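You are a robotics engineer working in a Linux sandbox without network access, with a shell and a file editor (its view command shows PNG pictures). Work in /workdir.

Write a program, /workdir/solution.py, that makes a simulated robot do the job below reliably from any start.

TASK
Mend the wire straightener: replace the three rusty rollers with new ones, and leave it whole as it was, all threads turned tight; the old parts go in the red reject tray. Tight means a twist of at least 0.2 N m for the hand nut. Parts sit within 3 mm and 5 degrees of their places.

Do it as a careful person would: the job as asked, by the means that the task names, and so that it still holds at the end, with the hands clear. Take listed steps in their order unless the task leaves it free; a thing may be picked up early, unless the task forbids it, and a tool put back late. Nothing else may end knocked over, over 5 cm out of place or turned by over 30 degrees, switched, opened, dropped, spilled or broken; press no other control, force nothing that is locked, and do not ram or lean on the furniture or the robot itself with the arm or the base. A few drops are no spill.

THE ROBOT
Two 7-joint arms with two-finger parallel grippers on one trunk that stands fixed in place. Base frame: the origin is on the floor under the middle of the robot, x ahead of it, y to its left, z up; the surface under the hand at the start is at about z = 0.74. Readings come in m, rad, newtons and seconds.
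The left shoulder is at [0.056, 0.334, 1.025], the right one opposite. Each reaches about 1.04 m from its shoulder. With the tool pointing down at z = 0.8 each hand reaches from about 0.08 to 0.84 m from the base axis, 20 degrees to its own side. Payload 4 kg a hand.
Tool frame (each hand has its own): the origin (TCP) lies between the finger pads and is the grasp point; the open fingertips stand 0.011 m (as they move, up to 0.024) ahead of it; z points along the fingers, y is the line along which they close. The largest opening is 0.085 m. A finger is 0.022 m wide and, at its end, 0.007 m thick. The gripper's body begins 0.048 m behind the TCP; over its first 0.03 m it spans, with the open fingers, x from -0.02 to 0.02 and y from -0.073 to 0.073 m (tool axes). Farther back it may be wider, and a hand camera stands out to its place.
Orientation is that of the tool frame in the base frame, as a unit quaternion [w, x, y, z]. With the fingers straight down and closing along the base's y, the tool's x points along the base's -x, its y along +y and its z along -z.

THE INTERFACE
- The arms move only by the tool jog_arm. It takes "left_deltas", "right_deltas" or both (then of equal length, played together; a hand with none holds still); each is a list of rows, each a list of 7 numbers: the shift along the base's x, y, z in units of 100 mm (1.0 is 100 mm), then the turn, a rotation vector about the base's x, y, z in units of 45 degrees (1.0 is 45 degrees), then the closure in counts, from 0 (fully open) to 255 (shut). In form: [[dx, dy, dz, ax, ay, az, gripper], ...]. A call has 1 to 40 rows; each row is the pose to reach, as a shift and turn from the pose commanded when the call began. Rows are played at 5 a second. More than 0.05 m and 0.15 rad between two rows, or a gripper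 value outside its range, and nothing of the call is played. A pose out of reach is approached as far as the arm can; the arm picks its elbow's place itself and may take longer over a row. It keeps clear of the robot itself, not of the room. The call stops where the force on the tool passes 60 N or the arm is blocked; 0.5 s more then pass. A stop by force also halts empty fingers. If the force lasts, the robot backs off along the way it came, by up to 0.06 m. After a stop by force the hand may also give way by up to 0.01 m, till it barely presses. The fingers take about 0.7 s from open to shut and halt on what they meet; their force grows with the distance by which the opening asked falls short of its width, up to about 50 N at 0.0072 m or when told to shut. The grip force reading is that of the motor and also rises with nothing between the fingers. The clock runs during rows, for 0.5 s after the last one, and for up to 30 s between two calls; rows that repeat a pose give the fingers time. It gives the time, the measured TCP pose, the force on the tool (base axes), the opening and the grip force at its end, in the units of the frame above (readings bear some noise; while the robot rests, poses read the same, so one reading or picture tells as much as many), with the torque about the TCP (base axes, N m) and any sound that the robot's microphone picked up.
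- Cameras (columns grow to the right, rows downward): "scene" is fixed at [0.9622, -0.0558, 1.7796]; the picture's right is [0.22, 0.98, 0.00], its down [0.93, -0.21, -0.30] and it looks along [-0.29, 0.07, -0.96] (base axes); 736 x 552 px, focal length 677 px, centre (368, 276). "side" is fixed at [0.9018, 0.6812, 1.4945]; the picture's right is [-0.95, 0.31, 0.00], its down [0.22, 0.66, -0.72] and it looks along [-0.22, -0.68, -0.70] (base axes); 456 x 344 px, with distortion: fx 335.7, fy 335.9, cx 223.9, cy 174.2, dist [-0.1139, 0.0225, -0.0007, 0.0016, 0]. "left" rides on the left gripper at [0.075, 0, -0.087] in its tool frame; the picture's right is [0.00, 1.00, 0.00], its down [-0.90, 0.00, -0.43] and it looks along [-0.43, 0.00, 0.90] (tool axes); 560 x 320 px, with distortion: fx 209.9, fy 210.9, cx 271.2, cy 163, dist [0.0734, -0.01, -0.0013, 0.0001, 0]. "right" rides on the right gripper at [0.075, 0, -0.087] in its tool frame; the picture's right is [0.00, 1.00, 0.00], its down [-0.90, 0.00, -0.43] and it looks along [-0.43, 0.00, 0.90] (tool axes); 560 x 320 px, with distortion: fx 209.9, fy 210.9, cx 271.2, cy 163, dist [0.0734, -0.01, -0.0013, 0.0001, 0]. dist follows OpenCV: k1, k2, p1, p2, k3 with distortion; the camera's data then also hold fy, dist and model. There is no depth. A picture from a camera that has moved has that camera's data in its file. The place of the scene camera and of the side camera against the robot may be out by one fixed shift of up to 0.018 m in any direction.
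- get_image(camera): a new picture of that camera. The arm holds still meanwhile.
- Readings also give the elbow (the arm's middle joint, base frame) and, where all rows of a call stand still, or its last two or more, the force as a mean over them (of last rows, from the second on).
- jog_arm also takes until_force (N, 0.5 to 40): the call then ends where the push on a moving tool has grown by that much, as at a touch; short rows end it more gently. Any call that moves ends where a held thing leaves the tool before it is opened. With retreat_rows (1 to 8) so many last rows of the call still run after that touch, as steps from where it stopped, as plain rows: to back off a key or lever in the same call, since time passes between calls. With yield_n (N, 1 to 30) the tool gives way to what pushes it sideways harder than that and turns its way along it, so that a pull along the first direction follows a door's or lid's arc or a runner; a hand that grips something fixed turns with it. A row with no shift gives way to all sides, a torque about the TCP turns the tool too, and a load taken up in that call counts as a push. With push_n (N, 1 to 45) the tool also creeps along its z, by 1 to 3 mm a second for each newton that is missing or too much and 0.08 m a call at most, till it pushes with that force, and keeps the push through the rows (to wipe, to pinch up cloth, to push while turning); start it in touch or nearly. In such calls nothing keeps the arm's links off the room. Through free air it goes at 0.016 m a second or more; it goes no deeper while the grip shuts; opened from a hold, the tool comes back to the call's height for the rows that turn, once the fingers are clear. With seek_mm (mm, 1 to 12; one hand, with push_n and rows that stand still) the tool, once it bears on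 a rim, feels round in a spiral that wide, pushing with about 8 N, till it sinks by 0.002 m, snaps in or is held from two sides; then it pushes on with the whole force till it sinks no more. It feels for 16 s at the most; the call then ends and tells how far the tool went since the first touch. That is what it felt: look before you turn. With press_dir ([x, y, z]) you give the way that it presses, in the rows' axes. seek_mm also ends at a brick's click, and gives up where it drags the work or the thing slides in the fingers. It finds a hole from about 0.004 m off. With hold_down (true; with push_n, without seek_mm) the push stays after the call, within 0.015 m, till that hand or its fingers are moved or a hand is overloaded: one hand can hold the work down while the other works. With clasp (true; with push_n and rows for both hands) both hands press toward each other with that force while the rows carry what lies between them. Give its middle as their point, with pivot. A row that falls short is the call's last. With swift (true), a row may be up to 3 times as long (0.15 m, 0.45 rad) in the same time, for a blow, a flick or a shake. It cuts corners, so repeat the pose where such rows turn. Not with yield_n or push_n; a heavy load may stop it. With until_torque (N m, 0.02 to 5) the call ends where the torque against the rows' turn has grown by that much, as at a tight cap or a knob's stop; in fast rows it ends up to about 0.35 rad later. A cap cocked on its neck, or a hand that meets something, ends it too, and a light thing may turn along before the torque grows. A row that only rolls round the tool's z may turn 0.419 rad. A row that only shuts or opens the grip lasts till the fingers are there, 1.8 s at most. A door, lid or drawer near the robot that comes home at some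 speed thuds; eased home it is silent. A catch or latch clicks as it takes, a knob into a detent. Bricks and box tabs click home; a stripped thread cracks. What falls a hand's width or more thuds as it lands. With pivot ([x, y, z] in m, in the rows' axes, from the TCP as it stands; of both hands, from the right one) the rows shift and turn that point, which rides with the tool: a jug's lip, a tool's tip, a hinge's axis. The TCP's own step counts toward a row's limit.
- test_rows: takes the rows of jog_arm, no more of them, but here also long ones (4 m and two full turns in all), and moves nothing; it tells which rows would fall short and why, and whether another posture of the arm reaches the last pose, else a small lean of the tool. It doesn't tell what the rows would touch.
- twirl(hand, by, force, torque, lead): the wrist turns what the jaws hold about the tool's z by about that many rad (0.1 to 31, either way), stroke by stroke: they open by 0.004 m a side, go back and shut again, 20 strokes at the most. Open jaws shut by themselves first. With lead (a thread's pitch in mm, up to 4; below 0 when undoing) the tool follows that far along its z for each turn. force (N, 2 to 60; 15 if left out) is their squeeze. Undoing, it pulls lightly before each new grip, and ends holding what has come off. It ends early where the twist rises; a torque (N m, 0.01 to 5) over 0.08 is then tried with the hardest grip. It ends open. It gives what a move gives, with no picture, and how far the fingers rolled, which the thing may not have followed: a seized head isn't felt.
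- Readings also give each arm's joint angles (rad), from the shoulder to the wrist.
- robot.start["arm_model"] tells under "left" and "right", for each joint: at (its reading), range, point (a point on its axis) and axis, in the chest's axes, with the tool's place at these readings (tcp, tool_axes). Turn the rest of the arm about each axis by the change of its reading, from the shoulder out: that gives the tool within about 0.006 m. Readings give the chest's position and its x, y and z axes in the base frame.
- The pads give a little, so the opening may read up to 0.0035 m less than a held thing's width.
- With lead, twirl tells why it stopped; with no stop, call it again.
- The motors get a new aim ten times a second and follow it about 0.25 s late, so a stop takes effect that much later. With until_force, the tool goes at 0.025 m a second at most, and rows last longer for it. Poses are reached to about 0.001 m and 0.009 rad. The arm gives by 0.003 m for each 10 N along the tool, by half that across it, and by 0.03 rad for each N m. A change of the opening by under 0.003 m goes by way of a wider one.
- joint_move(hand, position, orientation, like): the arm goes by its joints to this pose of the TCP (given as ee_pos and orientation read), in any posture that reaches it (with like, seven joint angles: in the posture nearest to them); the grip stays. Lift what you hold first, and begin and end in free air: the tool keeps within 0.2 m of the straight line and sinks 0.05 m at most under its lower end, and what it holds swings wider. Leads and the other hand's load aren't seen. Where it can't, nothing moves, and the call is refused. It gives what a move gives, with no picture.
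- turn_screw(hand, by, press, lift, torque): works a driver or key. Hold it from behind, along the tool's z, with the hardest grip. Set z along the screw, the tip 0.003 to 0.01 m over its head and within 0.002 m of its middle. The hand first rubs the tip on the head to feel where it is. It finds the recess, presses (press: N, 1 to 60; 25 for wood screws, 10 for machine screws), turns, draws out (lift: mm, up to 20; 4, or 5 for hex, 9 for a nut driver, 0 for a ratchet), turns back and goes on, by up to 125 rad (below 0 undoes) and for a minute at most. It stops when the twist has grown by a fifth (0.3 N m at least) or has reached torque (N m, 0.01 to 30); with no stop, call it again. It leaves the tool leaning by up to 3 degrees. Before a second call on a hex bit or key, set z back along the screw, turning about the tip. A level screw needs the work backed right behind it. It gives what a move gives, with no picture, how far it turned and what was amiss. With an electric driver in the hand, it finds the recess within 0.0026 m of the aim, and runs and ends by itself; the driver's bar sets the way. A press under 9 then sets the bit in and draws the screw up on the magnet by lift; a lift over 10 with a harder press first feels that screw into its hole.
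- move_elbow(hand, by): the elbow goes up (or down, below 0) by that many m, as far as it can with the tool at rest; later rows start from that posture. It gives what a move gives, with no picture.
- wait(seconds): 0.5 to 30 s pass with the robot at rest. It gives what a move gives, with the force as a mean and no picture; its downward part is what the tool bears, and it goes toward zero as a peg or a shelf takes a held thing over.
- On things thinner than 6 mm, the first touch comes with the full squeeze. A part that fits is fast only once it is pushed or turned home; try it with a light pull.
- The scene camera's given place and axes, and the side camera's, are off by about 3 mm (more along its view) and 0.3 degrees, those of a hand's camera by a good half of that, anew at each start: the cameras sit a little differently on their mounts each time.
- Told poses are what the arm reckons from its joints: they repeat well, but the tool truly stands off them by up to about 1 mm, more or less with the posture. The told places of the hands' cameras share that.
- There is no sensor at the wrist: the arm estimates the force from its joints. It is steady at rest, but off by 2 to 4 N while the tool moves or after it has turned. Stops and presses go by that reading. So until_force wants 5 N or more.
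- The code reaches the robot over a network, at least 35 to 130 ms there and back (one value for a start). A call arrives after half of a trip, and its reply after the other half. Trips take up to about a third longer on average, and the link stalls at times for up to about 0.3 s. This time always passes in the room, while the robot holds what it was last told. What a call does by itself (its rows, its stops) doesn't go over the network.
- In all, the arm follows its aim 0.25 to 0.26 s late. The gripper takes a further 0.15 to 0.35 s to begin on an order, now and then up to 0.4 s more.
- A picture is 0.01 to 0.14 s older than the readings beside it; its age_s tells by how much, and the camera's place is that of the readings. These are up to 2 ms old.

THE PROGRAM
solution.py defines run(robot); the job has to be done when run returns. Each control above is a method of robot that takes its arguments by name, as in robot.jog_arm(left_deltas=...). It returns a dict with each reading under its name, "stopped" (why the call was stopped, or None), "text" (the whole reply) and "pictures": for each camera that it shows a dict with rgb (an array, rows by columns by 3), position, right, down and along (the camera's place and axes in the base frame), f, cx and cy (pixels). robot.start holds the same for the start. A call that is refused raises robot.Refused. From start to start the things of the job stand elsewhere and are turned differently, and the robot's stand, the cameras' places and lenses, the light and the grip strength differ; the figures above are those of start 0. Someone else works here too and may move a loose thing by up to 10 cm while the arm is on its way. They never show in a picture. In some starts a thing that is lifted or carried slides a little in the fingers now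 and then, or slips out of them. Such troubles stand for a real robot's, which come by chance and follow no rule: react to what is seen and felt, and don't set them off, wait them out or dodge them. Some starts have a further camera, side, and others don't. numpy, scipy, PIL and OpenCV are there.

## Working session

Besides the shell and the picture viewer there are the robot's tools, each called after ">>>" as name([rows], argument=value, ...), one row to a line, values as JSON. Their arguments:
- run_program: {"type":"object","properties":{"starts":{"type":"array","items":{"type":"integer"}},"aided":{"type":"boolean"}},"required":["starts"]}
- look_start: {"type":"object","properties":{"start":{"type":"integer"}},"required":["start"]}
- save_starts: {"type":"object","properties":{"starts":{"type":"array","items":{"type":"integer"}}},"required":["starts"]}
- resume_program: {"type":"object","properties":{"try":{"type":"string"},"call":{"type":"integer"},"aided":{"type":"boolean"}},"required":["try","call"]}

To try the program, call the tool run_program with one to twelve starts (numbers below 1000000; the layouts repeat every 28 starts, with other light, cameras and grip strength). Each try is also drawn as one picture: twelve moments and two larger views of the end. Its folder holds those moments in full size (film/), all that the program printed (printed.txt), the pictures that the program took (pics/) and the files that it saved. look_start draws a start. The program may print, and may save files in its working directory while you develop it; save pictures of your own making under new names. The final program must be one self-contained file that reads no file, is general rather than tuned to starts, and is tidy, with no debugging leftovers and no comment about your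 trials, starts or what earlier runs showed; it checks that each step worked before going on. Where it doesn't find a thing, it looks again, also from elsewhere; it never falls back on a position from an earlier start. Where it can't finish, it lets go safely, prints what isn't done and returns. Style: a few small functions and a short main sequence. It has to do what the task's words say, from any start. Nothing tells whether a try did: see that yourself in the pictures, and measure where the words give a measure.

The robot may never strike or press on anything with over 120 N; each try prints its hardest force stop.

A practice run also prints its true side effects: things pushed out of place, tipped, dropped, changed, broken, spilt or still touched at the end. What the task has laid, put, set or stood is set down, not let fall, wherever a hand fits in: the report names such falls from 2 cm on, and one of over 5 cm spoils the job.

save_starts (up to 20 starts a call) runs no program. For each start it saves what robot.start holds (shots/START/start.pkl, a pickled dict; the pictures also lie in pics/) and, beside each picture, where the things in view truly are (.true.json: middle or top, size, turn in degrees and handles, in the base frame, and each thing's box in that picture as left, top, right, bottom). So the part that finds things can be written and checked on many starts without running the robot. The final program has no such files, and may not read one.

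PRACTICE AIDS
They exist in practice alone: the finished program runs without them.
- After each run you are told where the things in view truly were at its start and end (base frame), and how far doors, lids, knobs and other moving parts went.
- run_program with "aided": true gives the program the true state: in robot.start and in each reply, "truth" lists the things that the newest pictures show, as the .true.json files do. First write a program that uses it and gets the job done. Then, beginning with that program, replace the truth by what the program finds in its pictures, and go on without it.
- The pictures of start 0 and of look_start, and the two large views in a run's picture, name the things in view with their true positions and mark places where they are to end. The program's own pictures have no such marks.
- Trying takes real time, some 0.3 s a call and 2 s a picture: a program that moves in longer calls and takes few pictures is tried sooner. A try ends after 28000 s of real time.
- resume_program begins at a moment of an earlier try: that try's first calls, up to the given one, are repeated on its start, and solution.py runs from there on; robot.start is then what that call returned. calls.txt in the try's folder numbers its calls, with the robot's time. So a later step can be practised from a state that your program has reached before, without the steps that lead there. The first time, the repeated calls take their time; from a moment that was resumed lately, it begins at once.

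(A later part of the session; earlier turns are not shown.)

```bash
cd /workdir; ls; ls src dev; wc -l src/*.py
```

```text
dev
pics
runs
shots
solution.py
src
start0
t.py
v
dev:
common.py
e1.py
e2.py
e3.py
f.sh
layouts.pkl
layouts.py
lib0.py
lib1.py
mont.py
viz.py

src:
a_model.py
b_see.py
c_arm.py
d_find.py
e_work.py
  154 src/a_model.py
  187 src/b_see.py
  313 src/c_arm.py
  152 src/d_find.py
  310 src/e_work.py
 1116 total
```

```bash
cd /workdir; cat src/a_model.py src/b_see.py
```

```text
"""Mend the wire straightener: take it apart, swap the rusty rollers and put it together again.

Every thing, the hands too, is modelled as a few rounded prisms. The same shapes serve to find
it in pictures, to tell what hides what, and to keep moves clear. Lengths are in metres.
"""
import itertools

import cv2
import numpy as np
from scipy.spatial.transform import Rotation

TABLE = 0.74
UP = np.array([0.0, 0.0, 1.0])
RNG = np.random.default_rng(0)


class Trouble(Exception):
    """A step could not be done."""


# ---------------------------------------------------------------- poses

def frame(shift=(0, 0, 0), turn=(0, 0, 0)):
    pose = np.eye(4)
    pose[:3, :3] = Rotation.from_rotvec(turn).as_matrix()
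    pose[:3, 3] = shift
    return pose


def carried(pose, points):
    return points @ pose[:3, :3].T + pose[:3, 3]


def shifted(pose, shift):
    return frame(shift) @ pose


def turn_of(pose):
    return Rotation.from_matrix(pose[:3, :3]).as_rotvec()


def tilt_of(pose):
    return np.arccos(min(abs(pose[2, 2]), 1.0))


def wrapped(angle):
    return (angle + np.pi) % (2 * np.pi) - np.pi


inverse, norm = np.linalg.inv, np.linalg.norm


# ---------------------------------------------------------------- shapes

def block(length, width, bottom, top, x=0, y=0, corner=0):
    """An upright prism, given in mm. A flat one is only a marking or the mouth of a hole."""
    return np.array([x, y, bottom, top, length / 2, width / 2, corner]) / 1000


def disc(diameter, bottom, top, x=0, y=0):
    return block(diameter, diameter, bottom, top, x, y, diameter / 2)


LONG_ROW, SHORT_ROW, STUDS = (-93, -31, 31, 93), (-62, 0, 62), (-145, 145)
PINS = [(x, 20) for x in LONG_ROW] + [(x, -20) for x in SHORT_ROW]
ROLLER = [disc(44, 0, 18), disc(28, 18, 18), disc(17, 18, 18), disc(11, 18, 18)]

# kind: (colour of the first prism's top, prisms)
KINDS = {
    "body": ("blue", [block(320, 100, 0, 18)]
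             + [block(24, 60, 18, 55, x) for x in STUDS] + [disc(8, 55, 71, x) for x in STUDS]
             + [disc(7, 18, 53, x, y) for x, y in PINS]),
    "roller": ("grey", ROLLER),
    "rusty roller": ("rust", ROLLER),
    "long bar": ("brass", [block(214, 20, 0, 12)] + [disc(11, 12, 12, x) for x in LONG_ROW]),
    "short bar": ("brass", [block(152, 20, 0, 12)] + [disc(11, 12, 12, x) for x in SHORT_ROW]),
    "guard": ("yellow", [block(68, 12, 5, 28), block(320, 92, 0, 5)]),
    "nut": ("grey", [disc(26.5, 0, 16), disc(8.4, 16, 16)]),
    "tray": ("red", [block(210, 135, 30, 30, corner=10), block(204, 129, 0, 4)]
             + [block(4, 135, 0, 30, x) for x in (-103, 103)]
             + [block(210, 4, 0, 30, 0, y) for y in (-65, 65)]),
    "board": ("wood", [block(230, 70, 0, 10)] + [disc(8, 10, 22, x) for x in (-70, 0, 70)]),
    "sheet": ("white", [block(420, 300, -160, 0, y=150)]),
}
SHEET_SLOPE = 1.0


def outline(prism, spacing, grow=0.0):
    """Points round the top of a prism, with their outward normals."""
    x, y, _, top, half_x, half_y, corner = prism
    half = np.array([half_x, half_y]) - corner
    points, normals = [], []
    for k in range(4):
        out = np.array([np.cos(k * np.pi / 2), np.sin(k * np.pi / 2)])
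        along = np.array([-out[1], out[0]])
        count = int(np.ceil(2 * half[1 - k % 2] / spacing - 1e-6))
        for t in (np.arange(count) + 0.5) / max(count, 1):
            points.append(half * (out + (2 * t - 1) * along))
            normals.append(out)
        count = int(np.ceil((corner + grow) * np.pi / 2 / spacing))
        for t in (np.arange(count) + 0.5) / max(count, 1) * np.pi / 2:
            points.append(half * (out + along))
            normals.append(np.cos(t) * out + np.sin(t) * along)
    normals = np.pad(normals, ((0, 0), (0, 1)))
    return np.pad(points, ((0, 0), (0, 1))) + (corner + grow) * normals + [x, y, top], normals


class Thing:
    """A rigid thing, placed in the room or on the thing that bears it."""

    def __init__(self, kind, place, bearer=None):
        self.kind, self.place, self.bearer = kind, place, bearer
        self.seat = place

    @property
    def prisms(self):
        return KINDS[self.kind][1]

    @property
    def round(self):
        return self.prisms[0][4] == self.prisms[0][6]

    @property
    def pose(self):
        return self.bearer.pose @ self.place if self.bearer else self.place

    def put(self, pose, bearer):
        self.bearer = bearer
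        self.place = inverse(bearer.pose) @ pose if bearer else pose

    def distance(self, points, opaque=False):
        """Signed distance from each point to the thing, or to what of it hides the view."""
        x, y, z = carried(inverse(self.pose), points).T
        prisms = self.prisms[:1] if opaque and self.kind == "guard" else self.prisms
        nearest = np.inf
        for mid_x, mid_y, bottom, top, half_x, half_y, corner in prisms:
            if top > bottom:
                flat = beyond(abs(x - mid_x) - half_x + corner, abs(y - mid_y) - half_y + corner)
                nearest = np.minimum(nearest, beyond(flat - corner, np.maximum(bottom - z, z - top)))
        return nearest.T


def beyond(a, b):
    return np.hypot(np.maximum(a, 0), np.maximum(b, 0)) + np.minimum(np.maximum(a, b), 0)


def skin(prism, grow=0.0):
    """Points spread over the sides of a prism."""
    spacing = np.clip(min(prism[4:6]), 0.004, 0.016)
    ring = outline(prism, spacing, grow + 1e-5)[0]
    height = prism[3] - prism[2]
    return np.vstack([ring - UP * t for t in np.linspace(0, height, int(height / spacing / 1.5) + 2)])


# ---------------------------------------------------------------- seeing

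# Colours as log(red / green) and log(blue / green), less those of the table.
PALETTE = [("table", 0.0, 0.0), ("grey", 0.25, 0.16), ("blue", 0.08, 0.5), ("wood", 0.44, -0.11),
           ("floor", 0.28, -0.08), ("brass", 0.37, -0.42), ("yellow", 0.35, -1.3),
           ("rust", 0.52, 0.1), ("red", 1.15, 0.15)]
GRID = np.stack(np.meshgrid(np.arange(0.25, 1.15, 0.005), np.arange(-0.75, 0.75, 0.005)), -1)


class Picture:
    def __init__(self, data, mount):
        self.data, self.mount = data, mount
        self.rgb = cv2.GaussianBlur(np.float32(data["rgb"]), (0, 0), 0.6)
        axes = np.column_stack([data["right"], data["down"], data["along"]])
        self.told = frame(data["position"], Rotation.from_matrix(axes).as_rotvec())
        logs = np.log(cv2.GaussianBlur(self.rgb, (0, 0), 0.8) + 4)
        tint = logs[..., ::2] - logs[..., 1:2]
        faded = tint.max(-1)
        table = faded < np.percentile(faded, 12) + 0.08
        self.tint = tint - np.median(tint[table], axis=0)
        self.light = logs.mean(-1) - np.median(logs[table].mean(-1))

    def camera(self, change=np.zeros(6)):
        """The camera's pose, corrected for how it sits on its mount."""
        return self.told @ frame(*(self.mount + change).reshape(2, 3))

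    def pixels(self, points, change=np.zeros(6)):
        x, y, z = np.moveaxis(carried(inverse(self.camera(change)), points), -1, 0)
        x, y = x / np.maximum(z, 1e-3), y / np.maximum(z, 1e-3)
        k1, k2, p1, p2, k3 = self.data.get("dist", np.zeros(5))
        r = np.minimum(x * x + y * y, 3.0)
        gain = 1 + r * (k1 + r * (k2 + r * k3)) + np.clip(2 * (p1 * y + p2 * x), -0.1, 0.1)
        u = self.data["f"] * (x * gain + p2 * r) + self.data["cx"]
        v = self.data.get("fy", self.data["f"]) * (y * gain + p1 * r) + self.data["cy"]
        return np.stack([u, v], -1) - 0.5

    def coloured(self, colour):
        if colour == "white":
            return self.coloured("grey") & (self.light > 0.3)
        gaps = [norm(self.tint - entry[1:], axis=-1) for entry in PALETTE]
        return np.argmin(gaps, axis=0) == [entry[0] for entry in PALETTE].index(colour)

    def covered(self, things, grow=0.002):
        mask = np.zeros(self.rgb.shape[:2], np.uint8)
        for thing in things:
            for prism in thing.prisms:
                points = carried(thing.pose, skin(prism, grow))
                points = points[carried(inverse(self.camera()), points)[:, 2] > 0.02]
                if len(points):
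                    cv2.fillConvexPoly(mask, cv2.convexHull(np.int32(self.pixels(points))), 1)
        return mask > 0


def sample(image, pixels):
    """The image's values at a 2-d array of pixel positions; zero outside it."""
    return cv2.remap(np.float32(image), np.float32(pixels), None, cv2.INTER_LINEAR)


def search(picture, thing, others, around=None, radius=0.16):
    """Where on the table the thing's top is best seen by its colour, and how well (0 to 1)."""
    face = thing.prisms[0]
    rest = frame(turn=[SHEET_SLOPE * (thing.kind == "sheet"), 0, 0])
    spacing = (face[4] + face[5]) / 8
    rim = outline(face, spacing)[0]
    inside = carried(rest, np.vstack([rim + (rim.mean(0) - rim) * t for t in (0.08, 0.3, 0.6)]))
    outside = carried(rest, outline(face, spacing, 0.008)[0])
    seen = np.float32(picture.coloured(KINDS[thing.kind][0]) & ~picture.covered(others))

    def placed(places, points):
        flat = (points[..., 0] + 1j * points[..., 1]) * np.exp(1j * places[:, 2:])
        height = np.broadcast_to(points[..., 2] + TABLE, flat.shape)
        return np.stack([flat.real + places[:, :1], flat.imag + places[:, 1:2], height], -1)

    def share(places, points):
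        return sample(seen, picture.pixels(placed(places, points))).mean(1)

    hit = sample(seen, picture.pixels(np.insert(GRID, 2, TABLE + face[3], axis=-1))) > 0.5
    if around is not None:
        hit &= norm(GRID - around[:2], axis=-1) < radius + face[4]
    if not hit.any():
        return thing.pose, 0.0
    if thing.kind == "body":
        seen = np.maximum(seen, 0.6 * ~picture.coloured("table"))
    places = np.column_stack([RNG.choice(GRID[hit], 6000), RNG.uniform(-np.pi, np.pi, 6000)])
    for scatter in 0.7 ** np.arange(11):
        foot, tip = np.moveaxis(placed(places, rest[:3, [3, 2]].T), 1, 0)
        sight = picture.camera()[:3, 3] - foot
        facing = ((tip - foot) * sight).sum(1) > 0.35 * norm(sight, axis=1)
        scores = (share(places, inside) - share(places, outside)) * facing
        best = places[np.argsort(-scores)[:int(4 + 40 * scatter)]]
        steps = RNG.normal(size=(500, 3)) * scatter * [spacing, spacing, 0.2]
        places = np.vstack([best, RNG.choice(best, 500) + steps])
    x, y, yaw = places[0]
    return frame([x, y, TABLE], UP * yaw) @ rest, scores.max()


def visible_edges(picture, parts, things):
    """Points on the parts' upper edges that nothing hides, with their outward normals."""
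    eye = picture.camera()[:3, 3]
    spacing = 2.5 * norm(eye - parts[0].pose[:3, 3]) / picture.data["f"]
    edges = [(part.pose, *outline(prism, spacing * (1 if prism[6] else 2)))
             for part in parts for prism in part.prisms]
    points = np.vstack([carried(pose, ring) for pose, ring, _ in edges])
    normals = np.vstack([out @ pose[:3, :3].T for pose, _, out in edges])
    pixels = picture.pixels(points)
    shown = ((pixels > 4) & (pixels < np.array(picture.rgb.shape[1::-1]) - 5)).all(1)
    sight = (eye - points) / norm(eye - points, axis=1, keepdims=True)
    rays = points[:, None] + sight[:, None] * np.geomspace(0.001, 0.1, 30)[:, None]
    for thing in things:
        if isinstance(thing, Arm):
            shown &= sample(picture.covered([thing]), pixels[None])[0] == 0
        elif thing.kind not in ("tray", "sheet"):
            shown &= thing.distance(rays, opaque=True).min(1) > -0.0003
    return points[shown], normals[shown]


OFFSETS = np.arange(-24, 24.1, 0.5)


def edge_profiles(picture, thing, things):
    """Edge strength across each expected edge, and how the edges move with thing and camera."""
    parts = [thing] + [part for part in things if part.bearer is thing]
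    points, normals = visible_edges(picture, parts, things)
    if len(points) == 0:
        return np.zeros((0, len(OFFSETS))), np.zeros((0, 12))
    pixels = picture.pixels(points)
    along = picture.pixels(points + 1e-4 * np.cross(thing.pose[:3, 2], normals)) - pixels
    across = along[:, ::-1] * [-1, 1] / norm(along, axis=1, keepdims=True)
    line = pixels[:, None] + across[:, None] * OFFSETS[:, None]
    shade = cv2.remap(np.sqrt(picture.rgb + 10), np.float32(line), None, cv2.INTER_CUBIC,
                      borderMode=cv2.BORDER_REPLICATE)
    slope = np.gradient(shade, 0.5, axis=1)
    strength = norm(slope - 0.5 * slope.mean(-1, keepdims=True), axis=-1)
    local = carried(inverse(thing.pose), points)
    moves = [picture.pixels(carried(thing.pose @ frame(d[:3], d[3:6]), local), d[6:]) - pixels
             for d in np.eye(12) * 1e-5]
    return strength ** 2 / (strength ** 2 + 0.1 ** 2), np.einsum("knd,nd->nk", moves, across) / 1e-5


def nearest_edges(strength, window):
    """For each profile, the offset in pixels of the likeliest edge and its weight."""
    before, at, after = strength[:, :-2], strength[:, 1:-1], strength[:, 2:]
    bend = np.minimum(before - 2 * at + after, -1e-9)
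    offset = OFFSETS[1:-1] + 0.25 * np.clip((before - after) / bend, -1, 1)
    weight = at * ((at > before) & (at >= after)) * np.exp(-0.5 * (offset / window) ** 2)
    choice = np.arange(len(at)), weight.argmax(1)
    return offset[choice], weight[choice]


def align(pictures, thing, things, spread, mount_spread=np.zeros(6)):
    """Fit the thing's pose, and the camera's mount, to the edges seen. Gives the share found.

    The spreads tell how far each may be out: three shifts and three turns, in its own axes.
    """
    spread = np.append(spread, mount_spread)
    moved = np.zeros(12)
    for window in (None, None, 1.5, 1.0, 0.8, 0.8):
        profiles = [edge_profiles(picture, thing, things) for picture in pictures]
        strength, motion = (np.vstack(part) for part in zip(*profiles))
        if len(strength) < 12:
            return 0.0
        motion = motion * spread
        if window:
            offset, weight = nearest_edges(strength, window)
            pull = motion.T * weight
            step = np.linalg.solve(pull @ motion + np.eye(12), pull @ offset - moved)
        else:
            step = best_leap(strength, motion, moved)
        moved += step
        thing.put(thing.pose @ frame(*(step * spread)[:6].reshape(2, 3)), thing.bearer)
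        pictures[0].mount += (step * spread)[6:]
    return weight.mean()


def best_leap(strength, motion, moved):
    """Search widely for the change that lays the most expected edges on seen ones."""
    rows = np.arange(0, len(strength), len(strength) // 400 + 1)
    ridges = strength - cv2.blur(strength, (15, 1))
    best = np.zeros((1, 12))
    for scatter in 0.65 ** np.arange(8):
        leaps = np.vstack([best, RNG.choice(best, 1000) + scatter * RNG.normal(size=(1000, 12))])
        columns = np.clip(np.rint(2 * (leaps @ motion[rows].T - OFFSETS[0])), 0, len(OFFSETS) - 1)
        scores = ridges[rows, np.int32(columns)].mean(1) - 0.002 * ((leaps + moved) ** 2).sum(1)
        best = leaps[np.argsort(-scores)[:15]] * motion.any(0)
    return best[0]
```

```bash
cd /workdir; cat src/c_arm.py src/d_find.py
```

```text
# ---------------------------------------------------------------- arms

WIDE_OPEN = 0.0853
WRIST = np.array([0, 0, -0.31])
DOWNWARD = frame(turn=[np.pi, 0, 0])


class Slipped(Exception):
    """The part is not in the fingers."""


def fingertip(width):
    """How far the fingertips stand ahead of the TCP at this opening."""
    return np.sqrt(0.05715 ** 2 - (width / 2 - 0.0049) ** 2) - 0.0325


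def tool(position, heading, lean):
    """The tool with its camera toward the heading and its fingers leaning out that way."""
    return frame(position, UP * heading) @ frame(turn=[0, -lean, 0]) @ DOWNWARD


def hand_prisms(width):
    half, tip = 500 * width, 1000 * fingertip(width)
    prisms = [block(40, 146, -78, -48), disc(90, -150, -70), disc(104, -370, -150),
              block(30, 44, -130, -72, -52), block(44, 44, -128, -80, 85), block(60, 100, -200, -140, 60)]
    for side in (-1, 1):
        prisms += [block(22, 7, tip - 38, tip, 0, side * (half + 3.5)),
                   block(15, 12, tip - 38, tip - 14, 0, side * (half + 6)),
                   block(36, 28, -60, tip - 40, 0, side * (half + 17))]
    return prisms


class Arm(Thing):
    """A hand: its measured pose, the pose last commanded (aim) and its camera's mount."""

    def __init__(self, robot, name):
        super().__init__("hand", np.eye(4))
        side = 1 if name == "left" else -1
        self.robot, self.name = robot, name
        self.shoulder = np.array([0.06, 0.33 * side, 1.025])
        self.home = tool([0.55, 0.5 * side, 1.1], -0.5 * side, 0.6)
        self.mount, self.opening = np.zeros(6), WIDE_OPEN
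        self.note(robot.start)
        self.aim = self.place

    @property
    def prisms(self):
        return hand_prisms(self.read("gripper_width"))

    def read(self, reading):
        return np.array(self.reply[f"{self.name}_{reading}"])

    def note(self, reply):
        self.reply = reply
        turn = Rotation.from_quat(np.roll(self.read("orientation"), -1))
        self.place = frame(self.read("ee_pos"), turn.as_rotvec())

    def picture(self):
        self.note(self.robot.get_image(camera=self.name))
        return Picture(self.reply["pictures"][self.name], self.mount)

    def bearing(self, pose):
        return np.arctan2(*(pose[:3, 3] - self.shoulder)[1::-1])

    def stretch(self, pose):
        return norm(carried(pose, WRIST) - self.shoulder)

    def spelled(self, pose):
        """A pose as position, swing from upright, and heading within the wrist's range."""
        swing = np.cross(-UP, pose[:3, 2]) / np.sinc(tilt_of(pose) / np.pi)
        ahead = (frame(turn=-swing) @ pose)[:2, 0]
        heading = self.bearing(pose) + wrapped(np.arctan2(ahead[1], ahead[0]) - self.bearing(pose))
        return np.array([*pose[:3, 3], *swing[:2], heading])

    def roll(self, pose):
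        return self.spelled(pose)[5] - self.bearing(pose)

    def reaches(self, pose, most=0.718):
        outward = pose[:2, 2] @ [np.cos(self.bearing(pose)), np.sin(self.bearing(pose))]
        return 0.33 < self.stretch(pose) < most and outward > -0.25

    def line(self, start, end, step=0.04):
        a, b = self.spelled(start), self.spelled(end)
        count = int(max(norm((b - a)[:3]) / step, norm((b - a)[3:]) / 0.12)) + 1
        return [frame(v[:3], [*v[3:5], 0]) @ tool((0, 0, 0), v[5], 0)
                for v in np.linspace(a, b, count + 1)[1:]]

    def play(self, poses, **options):
        """Go through the poses. Gives the reason if the move was stopped."""
        closure = 255 * (1 - self.opening / WIDE_OPEN)
        for first in range(0, len(poses), 40):
            some = poses[first:first + 40]
            rows = np.array([[*(pose - self.aim)[:3, 3] * 10,
                              *turn_of(pose @ inverse(self.aim)) / (np.pi / 4), closure] for pose in some])
            self.note(self.robot.jog_arm(**{f"{self.name}_deltas": rows.tolist()}, **options))
            stopped, self.aim = self.reply["stopped"], some[-1]
            if stopped and "until_force" in options:
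                self.aim = shifted(self.aim, UP * (self.pose - self.aim)[2, 3])
            elif stopped or "push_n" in options or norm((self.pose - self.aim)[:3, 3]) > 0.008:
                self.aim = self.pose
            if stopped:
                return stopped
        return None

    def grip(self, opening):
        self.opening = opening
        self.play([self.aim])

    def settle(self, pose):
        """Go to a pose nearby and take out the error that the arm reports there."""
        self.play(self.line(self.aim, pose, 0.02))
        if norm((pose - self.pose)[:2, 3]) > 0.0004 or norm(turn_of(pose @ inverse(self.pose))) > 0.004:
            self.play(self.line(self.aim, pose @ inverse(self.pose) @ self.aim))

    def rise(self, height, step=0.015, **options):
        return self.play(self.line(self.aim, shifted(self.aim, UP * height), step), **options)

    def lower(self, depth):
        """Go down gently until something bears the hand."""
        return self.rise(-depth, 0.003, until_force=8)


# ---------------------------------------------------------------- planning

# kind: (width in the fingers, opening to come down with, fingertips' height over its foot)
GRIPS = {"roller": (0.044, 0.055, 0.002), "rusty roller": (0.044, 0.055, 0.002),
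         "long bar": (0.02, 0.031, 0.0025), "short bar": (0.02, 0.031, 0.0025),
         "guard": (0.014, 0.035, 0.008), "nut": (0.026, 0.037, 0.0025)}
LEANS = (0, 0.2, 0.35, 0.5, 0.65, 0.8, 0.95)
HOVER = 0.055


class Job:
    """The robot and all that is known of the things on the table."""

    def __init__(self, robot):
        self.robot = robot
        self.arms = [Arm(robot, "left"), Arm(robot, "right")]
        self.scene_mount = np.zeros(6)
        self.bare = None
        self.body, self.tray, self.board, self.sheet = (
            Thing(kind, np.eye(4)) for kind in ("body", "tray", "board", "sheet"))
        self.things = self.arms + [self.body, self.tray, self.board, self.sheet]
        self.rollers = [self.fitted("roller", x, y, 24) for x, y in PINS]
        self.bars = [self.fitted("long bar", 0, 20, 42), self.fitted("short bar", 0, -20, 42)]
        self.guard = self.fitted("guard", 0, 0, 55)
        self.nuts = [self.fitted("nut", x, 0, 60) for x in STUDS]
        self.spares = [Thing("roller", np.eye(4)) for _ in range(3)]
        self.things += self.spares

    def fitted(self, kind, *seat):
        self.things.append(Thing(kind, frame(np.array(seat) / 1000), self.body))
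        return self.things[-1]

    def apart_from(self, *things):
        return [other for other in self.things if other not in things and other.bearer not in things]

    def load(self, arm):
        return next((thing for thing in self.things if thing.bearer is arm), None)


def cloud(prisms):
    return np.vstack([skin(prism) for prism in prisms])


def gap(points, things):
    """The least distance from the points to the things, if it is under 0.06."""
    least = 0.06
    for thing in things:
        size = max(norm(abs(p[:2]) + p[4:6]) + abs(p[2:4]).max() for p in thing.prisms)
        near = points[norm(points - thing.pose[:3, 3], axis=1) < size + 0.08]
        if len(near):
            least = min(least, thing.distance(near).min() - 0.012 * (thing.kind == "sheet"))
    return least


def hand_gap(job, arm, part, pose):
    """How freely the opened hand stands at a pose, the part itself aside."""
    points = carried(pose, HAND_CLOUDS[part.kind])
    return gap(points, job.apart_from(arm, part)) if points[:, 2].min() > TABLE else -1.0


HAND_CLOUDS = {kind: cloud(hand_prisms(grip[1])) for kind, grip in GRIPS.items()}


def hold(part, lean, higher=0.0):
    """The tool's pose in the part's axes when it grips the part with that lean."""
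    width, _, height = GRIPS[part.kind]
    pad = height + higher + 0.010 * np.cos(lean) + 0.011 * np.sin(lean)
    return tool(UP * pad, 0, lean) @ frame([0, 0, 0.010 - fingertip(width)])


def workable(arm, pose):
    return (arm.reaches(pose) and arm.reaches(shifted(pose, UP * HOVER), 0.722)
            and abs(arm.roll(pose)) < 2.81)


def effort(arm, pose):
    return 2 * tilt_of(pose) + 0.2 * abs(arm.roll(pose)) + 2 * arm.stretch(pose)


def stance(job, arm, part, where, grip, turns):
    """The best (cost, tool pose) that holds the part at a place, turned one of so many ways."""
    poses = [where @ frame(turn=UP * turn) @ grip for turn in np.arange(turns) * 2 * np.pi / turns]
    best = np.inf, None
    for pose in sorted((p for p in poses if workable(arm, p)), key=lambda p: effort(arm, p)):
        if effort(arm, pose) < best[0]:
            room = hand_gap(job, arm, part, pose)
            cost = effort(arm, pose) + 200 * max(0.005 - room, 0)
            if room > 0.0015 and cost < best[0]:
                best = cost, pose
    return best


def choose_grip(job, part, goal=None, arms=None, leans=LEANS):
    """The best (cost, arm, tool pose, grip) to take the part so that it can go to the goal."""
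    best = np.inf, None, None, None
    turns = 36 if part.round else 1
    heights = (0, 0.003, 0.006) if part.kind.endswith("roller") else (0,)
    for higher, lean, arm, flip in itertools.product(heights, leans, arms or job.arms,
                                                     (0,) if part.round else (0, np.pi)):
        grip = frame(turn=UP * flip) @ hold(part, lean, higher)
        cost, pose = stance(job, arm, part, part.pose, grip, turns)
        cost += 300 * higher
        if goal is not None and cost < best[0]:
            cost += stance(job, arm, part, goal, grip, turns)[0]
        if cost < best[0]:
            best = cost, arm, pose, grip
    return best


def free_places(job, part, arm):
    """Bare places on the table for the part that the arm holds, the handiest first."""
    grip, foot = inverse(part.place), cloud(part.prisms)
    yaw = turn_of(part.pose)[2]
    places = [frame([x, y, TABLE], UP * (yaw + turn)) for x in np.arange(0.32, 0.95, 0.03)
              for y in np.arange(-0.66, 0.67, 0.03) for turn in np.arange(-2.4, 2.5, 0.4)]
    places = [place for place in places if arm.reaches(place @ grip, 0.69)]
    places.sort(key=lambda place: norm((place - part.pose)[:3, 3])
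                + 0.08 * norm(turn_of(place @ inverse(part.pose))))
    for room in (0.05, 0.025):
        for place in places:
            points = carried(place, foot)
            cells = (points[None, :, :2] - GRID[0, 0]) / 0.005
            if sample(job.bare, cells).min() > 0.5 and gap(points, job.apart_from(arm)) > room:
                yield place


def tray_places(job, part, arm):
    for x, y in itertools.product((0, -0.058, 0.058, -0.03, 0.03), (0, -0.02, 0.02)):
        place = job.tray.pose @ frame([x, y, 0.004])
        if gap(carried(place, cloud(part.prisms)) + UP * 0.008, job.apart_from(arm)) > 0.006:
            yield place


def routes(arm, goal):
    """Ways from the hand's pose to the goal, as lists of corners, the shortest first."""
    direct = arm.line(arm.aim, goal)
    ways = [[goal]]
    for height in max(arm.aim[2, 3], goal[2, 3]) + np.array([0, 0.015, 0.03, 0.05, 0.08, 0.12, 0.2]):
        above = [shifted(pose, UP * (height - pose[2, 3])) for pose in (arm.aim, goal)]
        ways += [above[:1] + [goal], above[1:] + [goal], above + [goal]]
    for size in np.linspace(0.02, 0.25, 300):
        picks = np.sort(RNG.integers(len(direct), size=RNG.integers(1, 3)))
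        ways.append([shifted(direct[k], size * RNG.uniform([-1, -1, -0.2], 1)) for k in picks] + [goal])
    return sorted(ways, key=lambda way: 0.03 * len(way) + norm(
        np.diff([pose[:3, 3] for pose in [arm.aim] + way], axis=0) * [1, 1, 2], axis=1).sum())


def travel(job, arm, goal):
    """Move through free air, clear of all things, with the other arm out of the way."""
    for other in job.arms:
        if other is not arm and goal is not arm.home and norm(other.aim - other.home) > 0.05:
            travel(job, other, other.home)
    load, others = job.load(arm), job.apart_from(arm)
    points = cloud(arm.prisms + hand_prisms(max(arm.opening, arm.read("gripper_width")))[6:])
    if load:
        points = np.vstack([points, carried(load.place, cloud(load.prisms))])

    def room(pose):
        return min(gap(carried(pose, points), others), carried(pose, points)[:, 2].min() - TABLE)

    needed = min(0.012, room(arm.aim) - 0.002, room(goal) - 0.002)
    for way in routes(arm, goal):
        legs = list(zip([arm.aim] + way, way))
        fine = [pose for leg in legs for pose in arm.line(*leg, 0.015)]
        if all(arm.reaches(pose, 0.728) for pose in fine) and all(room(pose) > needed for pose in fine):
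            stopped = arm.play([pose for leg in legs for pose in arm.line(*leg) + [leg[1]]])
            check_grip(job, arm)
            if stopped:
                raise Trouble(f"the {arm.name} arm was stopped on its way ({stopped})")
            return
    raise Trouble(f"no clear way for the {arm.name} arm")


def check_grip(job, arm):
    part = job.load(arm)
    if part and arm.read("gripper_width") < GRIPS[part.kind][0] - 0.005:
        part.put(levelled(part.pose), None)
        arm.grip(GRIPS[part.kind][1])
        raise Slipped


def levelled(pose):
    return frame([*pose[:2, 3], TABLE], UP * np.arctan2(pose[1, 0], pose[0, 0]))


def go_home(job):
    for arm in job.arms:
        if norm(arm.aim - arm.home) > 0.05:
            travel(job, arm, arm.home)


# ---------------------------------------------------------------- finding

# How far a pose may be out before a look: three shifts and three turns, in the thing's axes.
ON_TABLE = (0.005, 0.005, 0.0007, 0.003, 0.003, 0.03)
ON_SEAT = (0.002, 0.002, 0.003, 0.02, 0.03, 0.01)
ASKEW = (0.004, 0.004, 0.005, 0.2, 0.2, 0.03)
IN_HAND = (0.003, 0.0003, 0.0015, 0.005, 0.04, 0.006)
WELL_SEEN = 0.4


def scene_picture(job):
    return Picture(job.robot.get_image(camera="scene")["pictures"]["scene"], job.scene_mount)


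def spot(job, picture, thing, around=None):
    """Search one picture for a thing that lies on the table, and note its pose if it is there."""
    pose, share = search(picture, thing, job.apart_from(thing), around)
    if share < 0.55:
        return False
    if pose[:3, 0] @ thing.pose[:3, 0] < 0 and thing is not job.sheet:
        pose = pose @ frame(turn=UP * np.pi)
    thing.put(pose, None)
    return True


def overlook(job, point, height, arms=None):
    """Bring a hand's camera over a point of the table. Gives the arm, or None if none gets there."""
    views = []
    for arm, lean, back, up in itertools.product(arms or job.arms, LEANS, (0, 0.05, 0.1), (0, 0.08, 0.16)):
        heading = arm.bearing(frame(point))
        pose = frame([*point[:2], TABLE], UP * heading) @ tool([-back, 0, height + up], 0, lean)
        if arm.reaches(pose):
            views.append((abs(lean - 0.2) + 8 * back + 5 * up + arm.stretch(pose), arm, pose))
    for _, arm, pose in sorted(views, key=lambda view: view[0]):
        if gap(carried(pose, cloud(hand_prisms(WIDE_OPEN))), job.apart_from(*job.arms)) > 0.02:
            travel(job, arm, pose)
            return arm
    return None


def find(job, thing, around=None):
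    """Look for a thing with the scene camera, then with the hands from several places."""
    go_home(job)
    if spot(job, scene_picture(job), thing, around):
        return
    sweep = [np.array([x, y, TABLE]) for y in (0.35, 0, -0.35) for x in (0.55, 0.85)]
    for point in ([] if around is None else [around]) + sweep:
        arm = overlook(job, point, 0.22)
        if arm and spot(job, arm.picture(), thing):
            return
    raise Trouble(f"cannot find the {thing.kind}")


def look(job, arm, thing, picture=None):
    """Measure a thing on the table with the hand's camera. False if it is not where it was."""
    picture, before = picture or arm.picture(), thing.pose
    thing.put(levelled(before), None)
    if align([picture], thing, job.things, ON_TABLE) < WELL_SEEN:
        thing.put(before, None)
        if not spot(job, picture, thing, before[:3, 3]):
            find(job, thing, before[:3, 3])
        return False
    return norm((thing.pose - before)[:2, 3]) < 0.02


def look_from_two_sides(job, arm, part):
    """Measure a part that may lie on or against something. False if it is not where it was."""
    pictures, before = [arm.picture()], part.pose
    inward = (arm.shoulder - arm.aim[:3, 3]) * [1, 1, 0]
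    for shift in (0.06 * arm.aim[:3, 1], -0.06 * arm.aim[:3, 1], 0.1 * inward):
        pose = shifted(arm.aim, shift * [1, 1, 0] + UP * 0.01)
        if arm.reaches(pose) and gap(carried(pose, cloud(arm.prisms)), job.apart_from(arm)) > 0.012:
            travel(job, arm, pose)
            pictures.append(arm.picture())
            break
    align(pictures, job.board, job.things, ON_TABLE)
    if align(pictures, part, job.things, ASKEW) < WELL_SEEN:
        part.put(before, None)
        if not spot(job, pictures[-1], part, before[:3, 3]):
            find(job, part, before[:3, 3])
        return False
    return True


def unfold(job):
    """Lift both hands clear of the table's things and bring the arms into their home posture."""
    for arm in job.arms:
        arm.rise(1.12 - arm.pose[2, 3], 0.04)
    for arm in job.arms:
        turn = np.roll(Rotation.from_rotvec(turn_of(arm.home)).as_quat(), 1)
        arm.note(job.robot.joint_move(hand=arm.name, position=arm.home[:3, 3].tolist(),
                                      orientation=turn.tolist(), like=[-0.7, 0.2, 0, 1.5, 0, 1, 0.9]))
        arm.aim = arm.home


def calibrate(job, arm):
    """Learn how the hand's camera sits, from views of the straightener with the wrist rolled."""
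    points = cloud(arm.prisms)
    for height, back, aside in itertools.product((0.15, 0.2, 0.25), (0, 0.04, 0.08, 0.12, 0.16),
                                                 (0, 0.05, -0.05, 0.1, -0.1)):
        over = frame(job.body.pose[:3, 3], UP * arm.bearing(job.body.pose))
        views = [over @ tool([-back, aside, height], roll, 0) for roll in (-1.7, 0, 1.7)]
        if all(arm.reaches(view) and gap(carried(view, points), [job.sheet]) > 0.02 for view in views):
            break
    pictures = []
    for view in views[::1 if arm.roll(arm.aim) < 0 else -1]:
        travel(job, arm, view)
        pictures.append(arm.picture())
    align(pictures, job.body, job.things, (0.008, 0.008, 0, 0, 0, 0.02))
    if align(pictures, job.body, job.things, ON_TABLE, [0.002] * 3 + [0.003] * 3) < WELL_SEEN:
        raise Trouble("cannot make out the straightener from near")


def survey(job):
    """Find all things, and the bare parts of the table."""
    find(job, job.body)
    find(job, job.sheet)
    pictures = [scene_picture(job)] + [arm.picture() for arm in job.arms]
    fits = []
    for pose in (job.body.pose, job.body.pose @ frame(turn=UP * np.pi)):
        job.body.put(pose, None)
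        fits.append((align(pictures[:1], job.body, job.things, ON_TABLE), job.body.pose))
    job.body.put(max(fits, key=lambda fit: fit[0])[1], None)
    for arm in job.arms:
        calibrate(job, arm)
    align(pictures[:1], job.body, job.things, np.zeros(6), [0.01] * 3 + [0.003] * 3)
    for thing in [job.sheet, job.tray, job.board] + job.spares:
        if not spot(job, pictures[0], thing):
            find(job, thing)
    ground = np.insert(GRID, 2, TABLE, axis=-1)
    bare = sum(sample(picture.coloured("table"), picture.pixels(ground)) for picture in pictures)
    bare = cv2.morphologyEx(np.uint8(bare > 0.5), cv2.MORPH_CLOSE, np.ones((5, 5)))
    job.bare = cv2.erode(bare, np.ones((9, 9)))


def rusty_rollers(job):
    """Tell the three rusty rollers from the others by their colour, once they lie bare."""
    for height in (0.16, 0.2, 0.13):
        arm = overlook(job, job.body.pose[:3, 3], height)
        picture = arm.picture()
        if look(job, arm, job.body, picture):
            ring = outline(disc(36, 18, 18), 0.003)[0]
            rings = picture.pixels(np.array([carried(roller.pose, ring) for roller in job.rollers]))
            redness = np.median(sample(picture.tint[..., 0], rings), axis=1)
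            order = np.argsort(-redness)
            if redness[order[2]] - redness[order[3]] > 0.08:
                for k in order[:3]:
                    job.rollers[k].kind = "rusty roller"
                return [job.rollers[k] for k in sorted(order[:3])]
    raise Trouble("cannot tell which three rollers are rusty")
```

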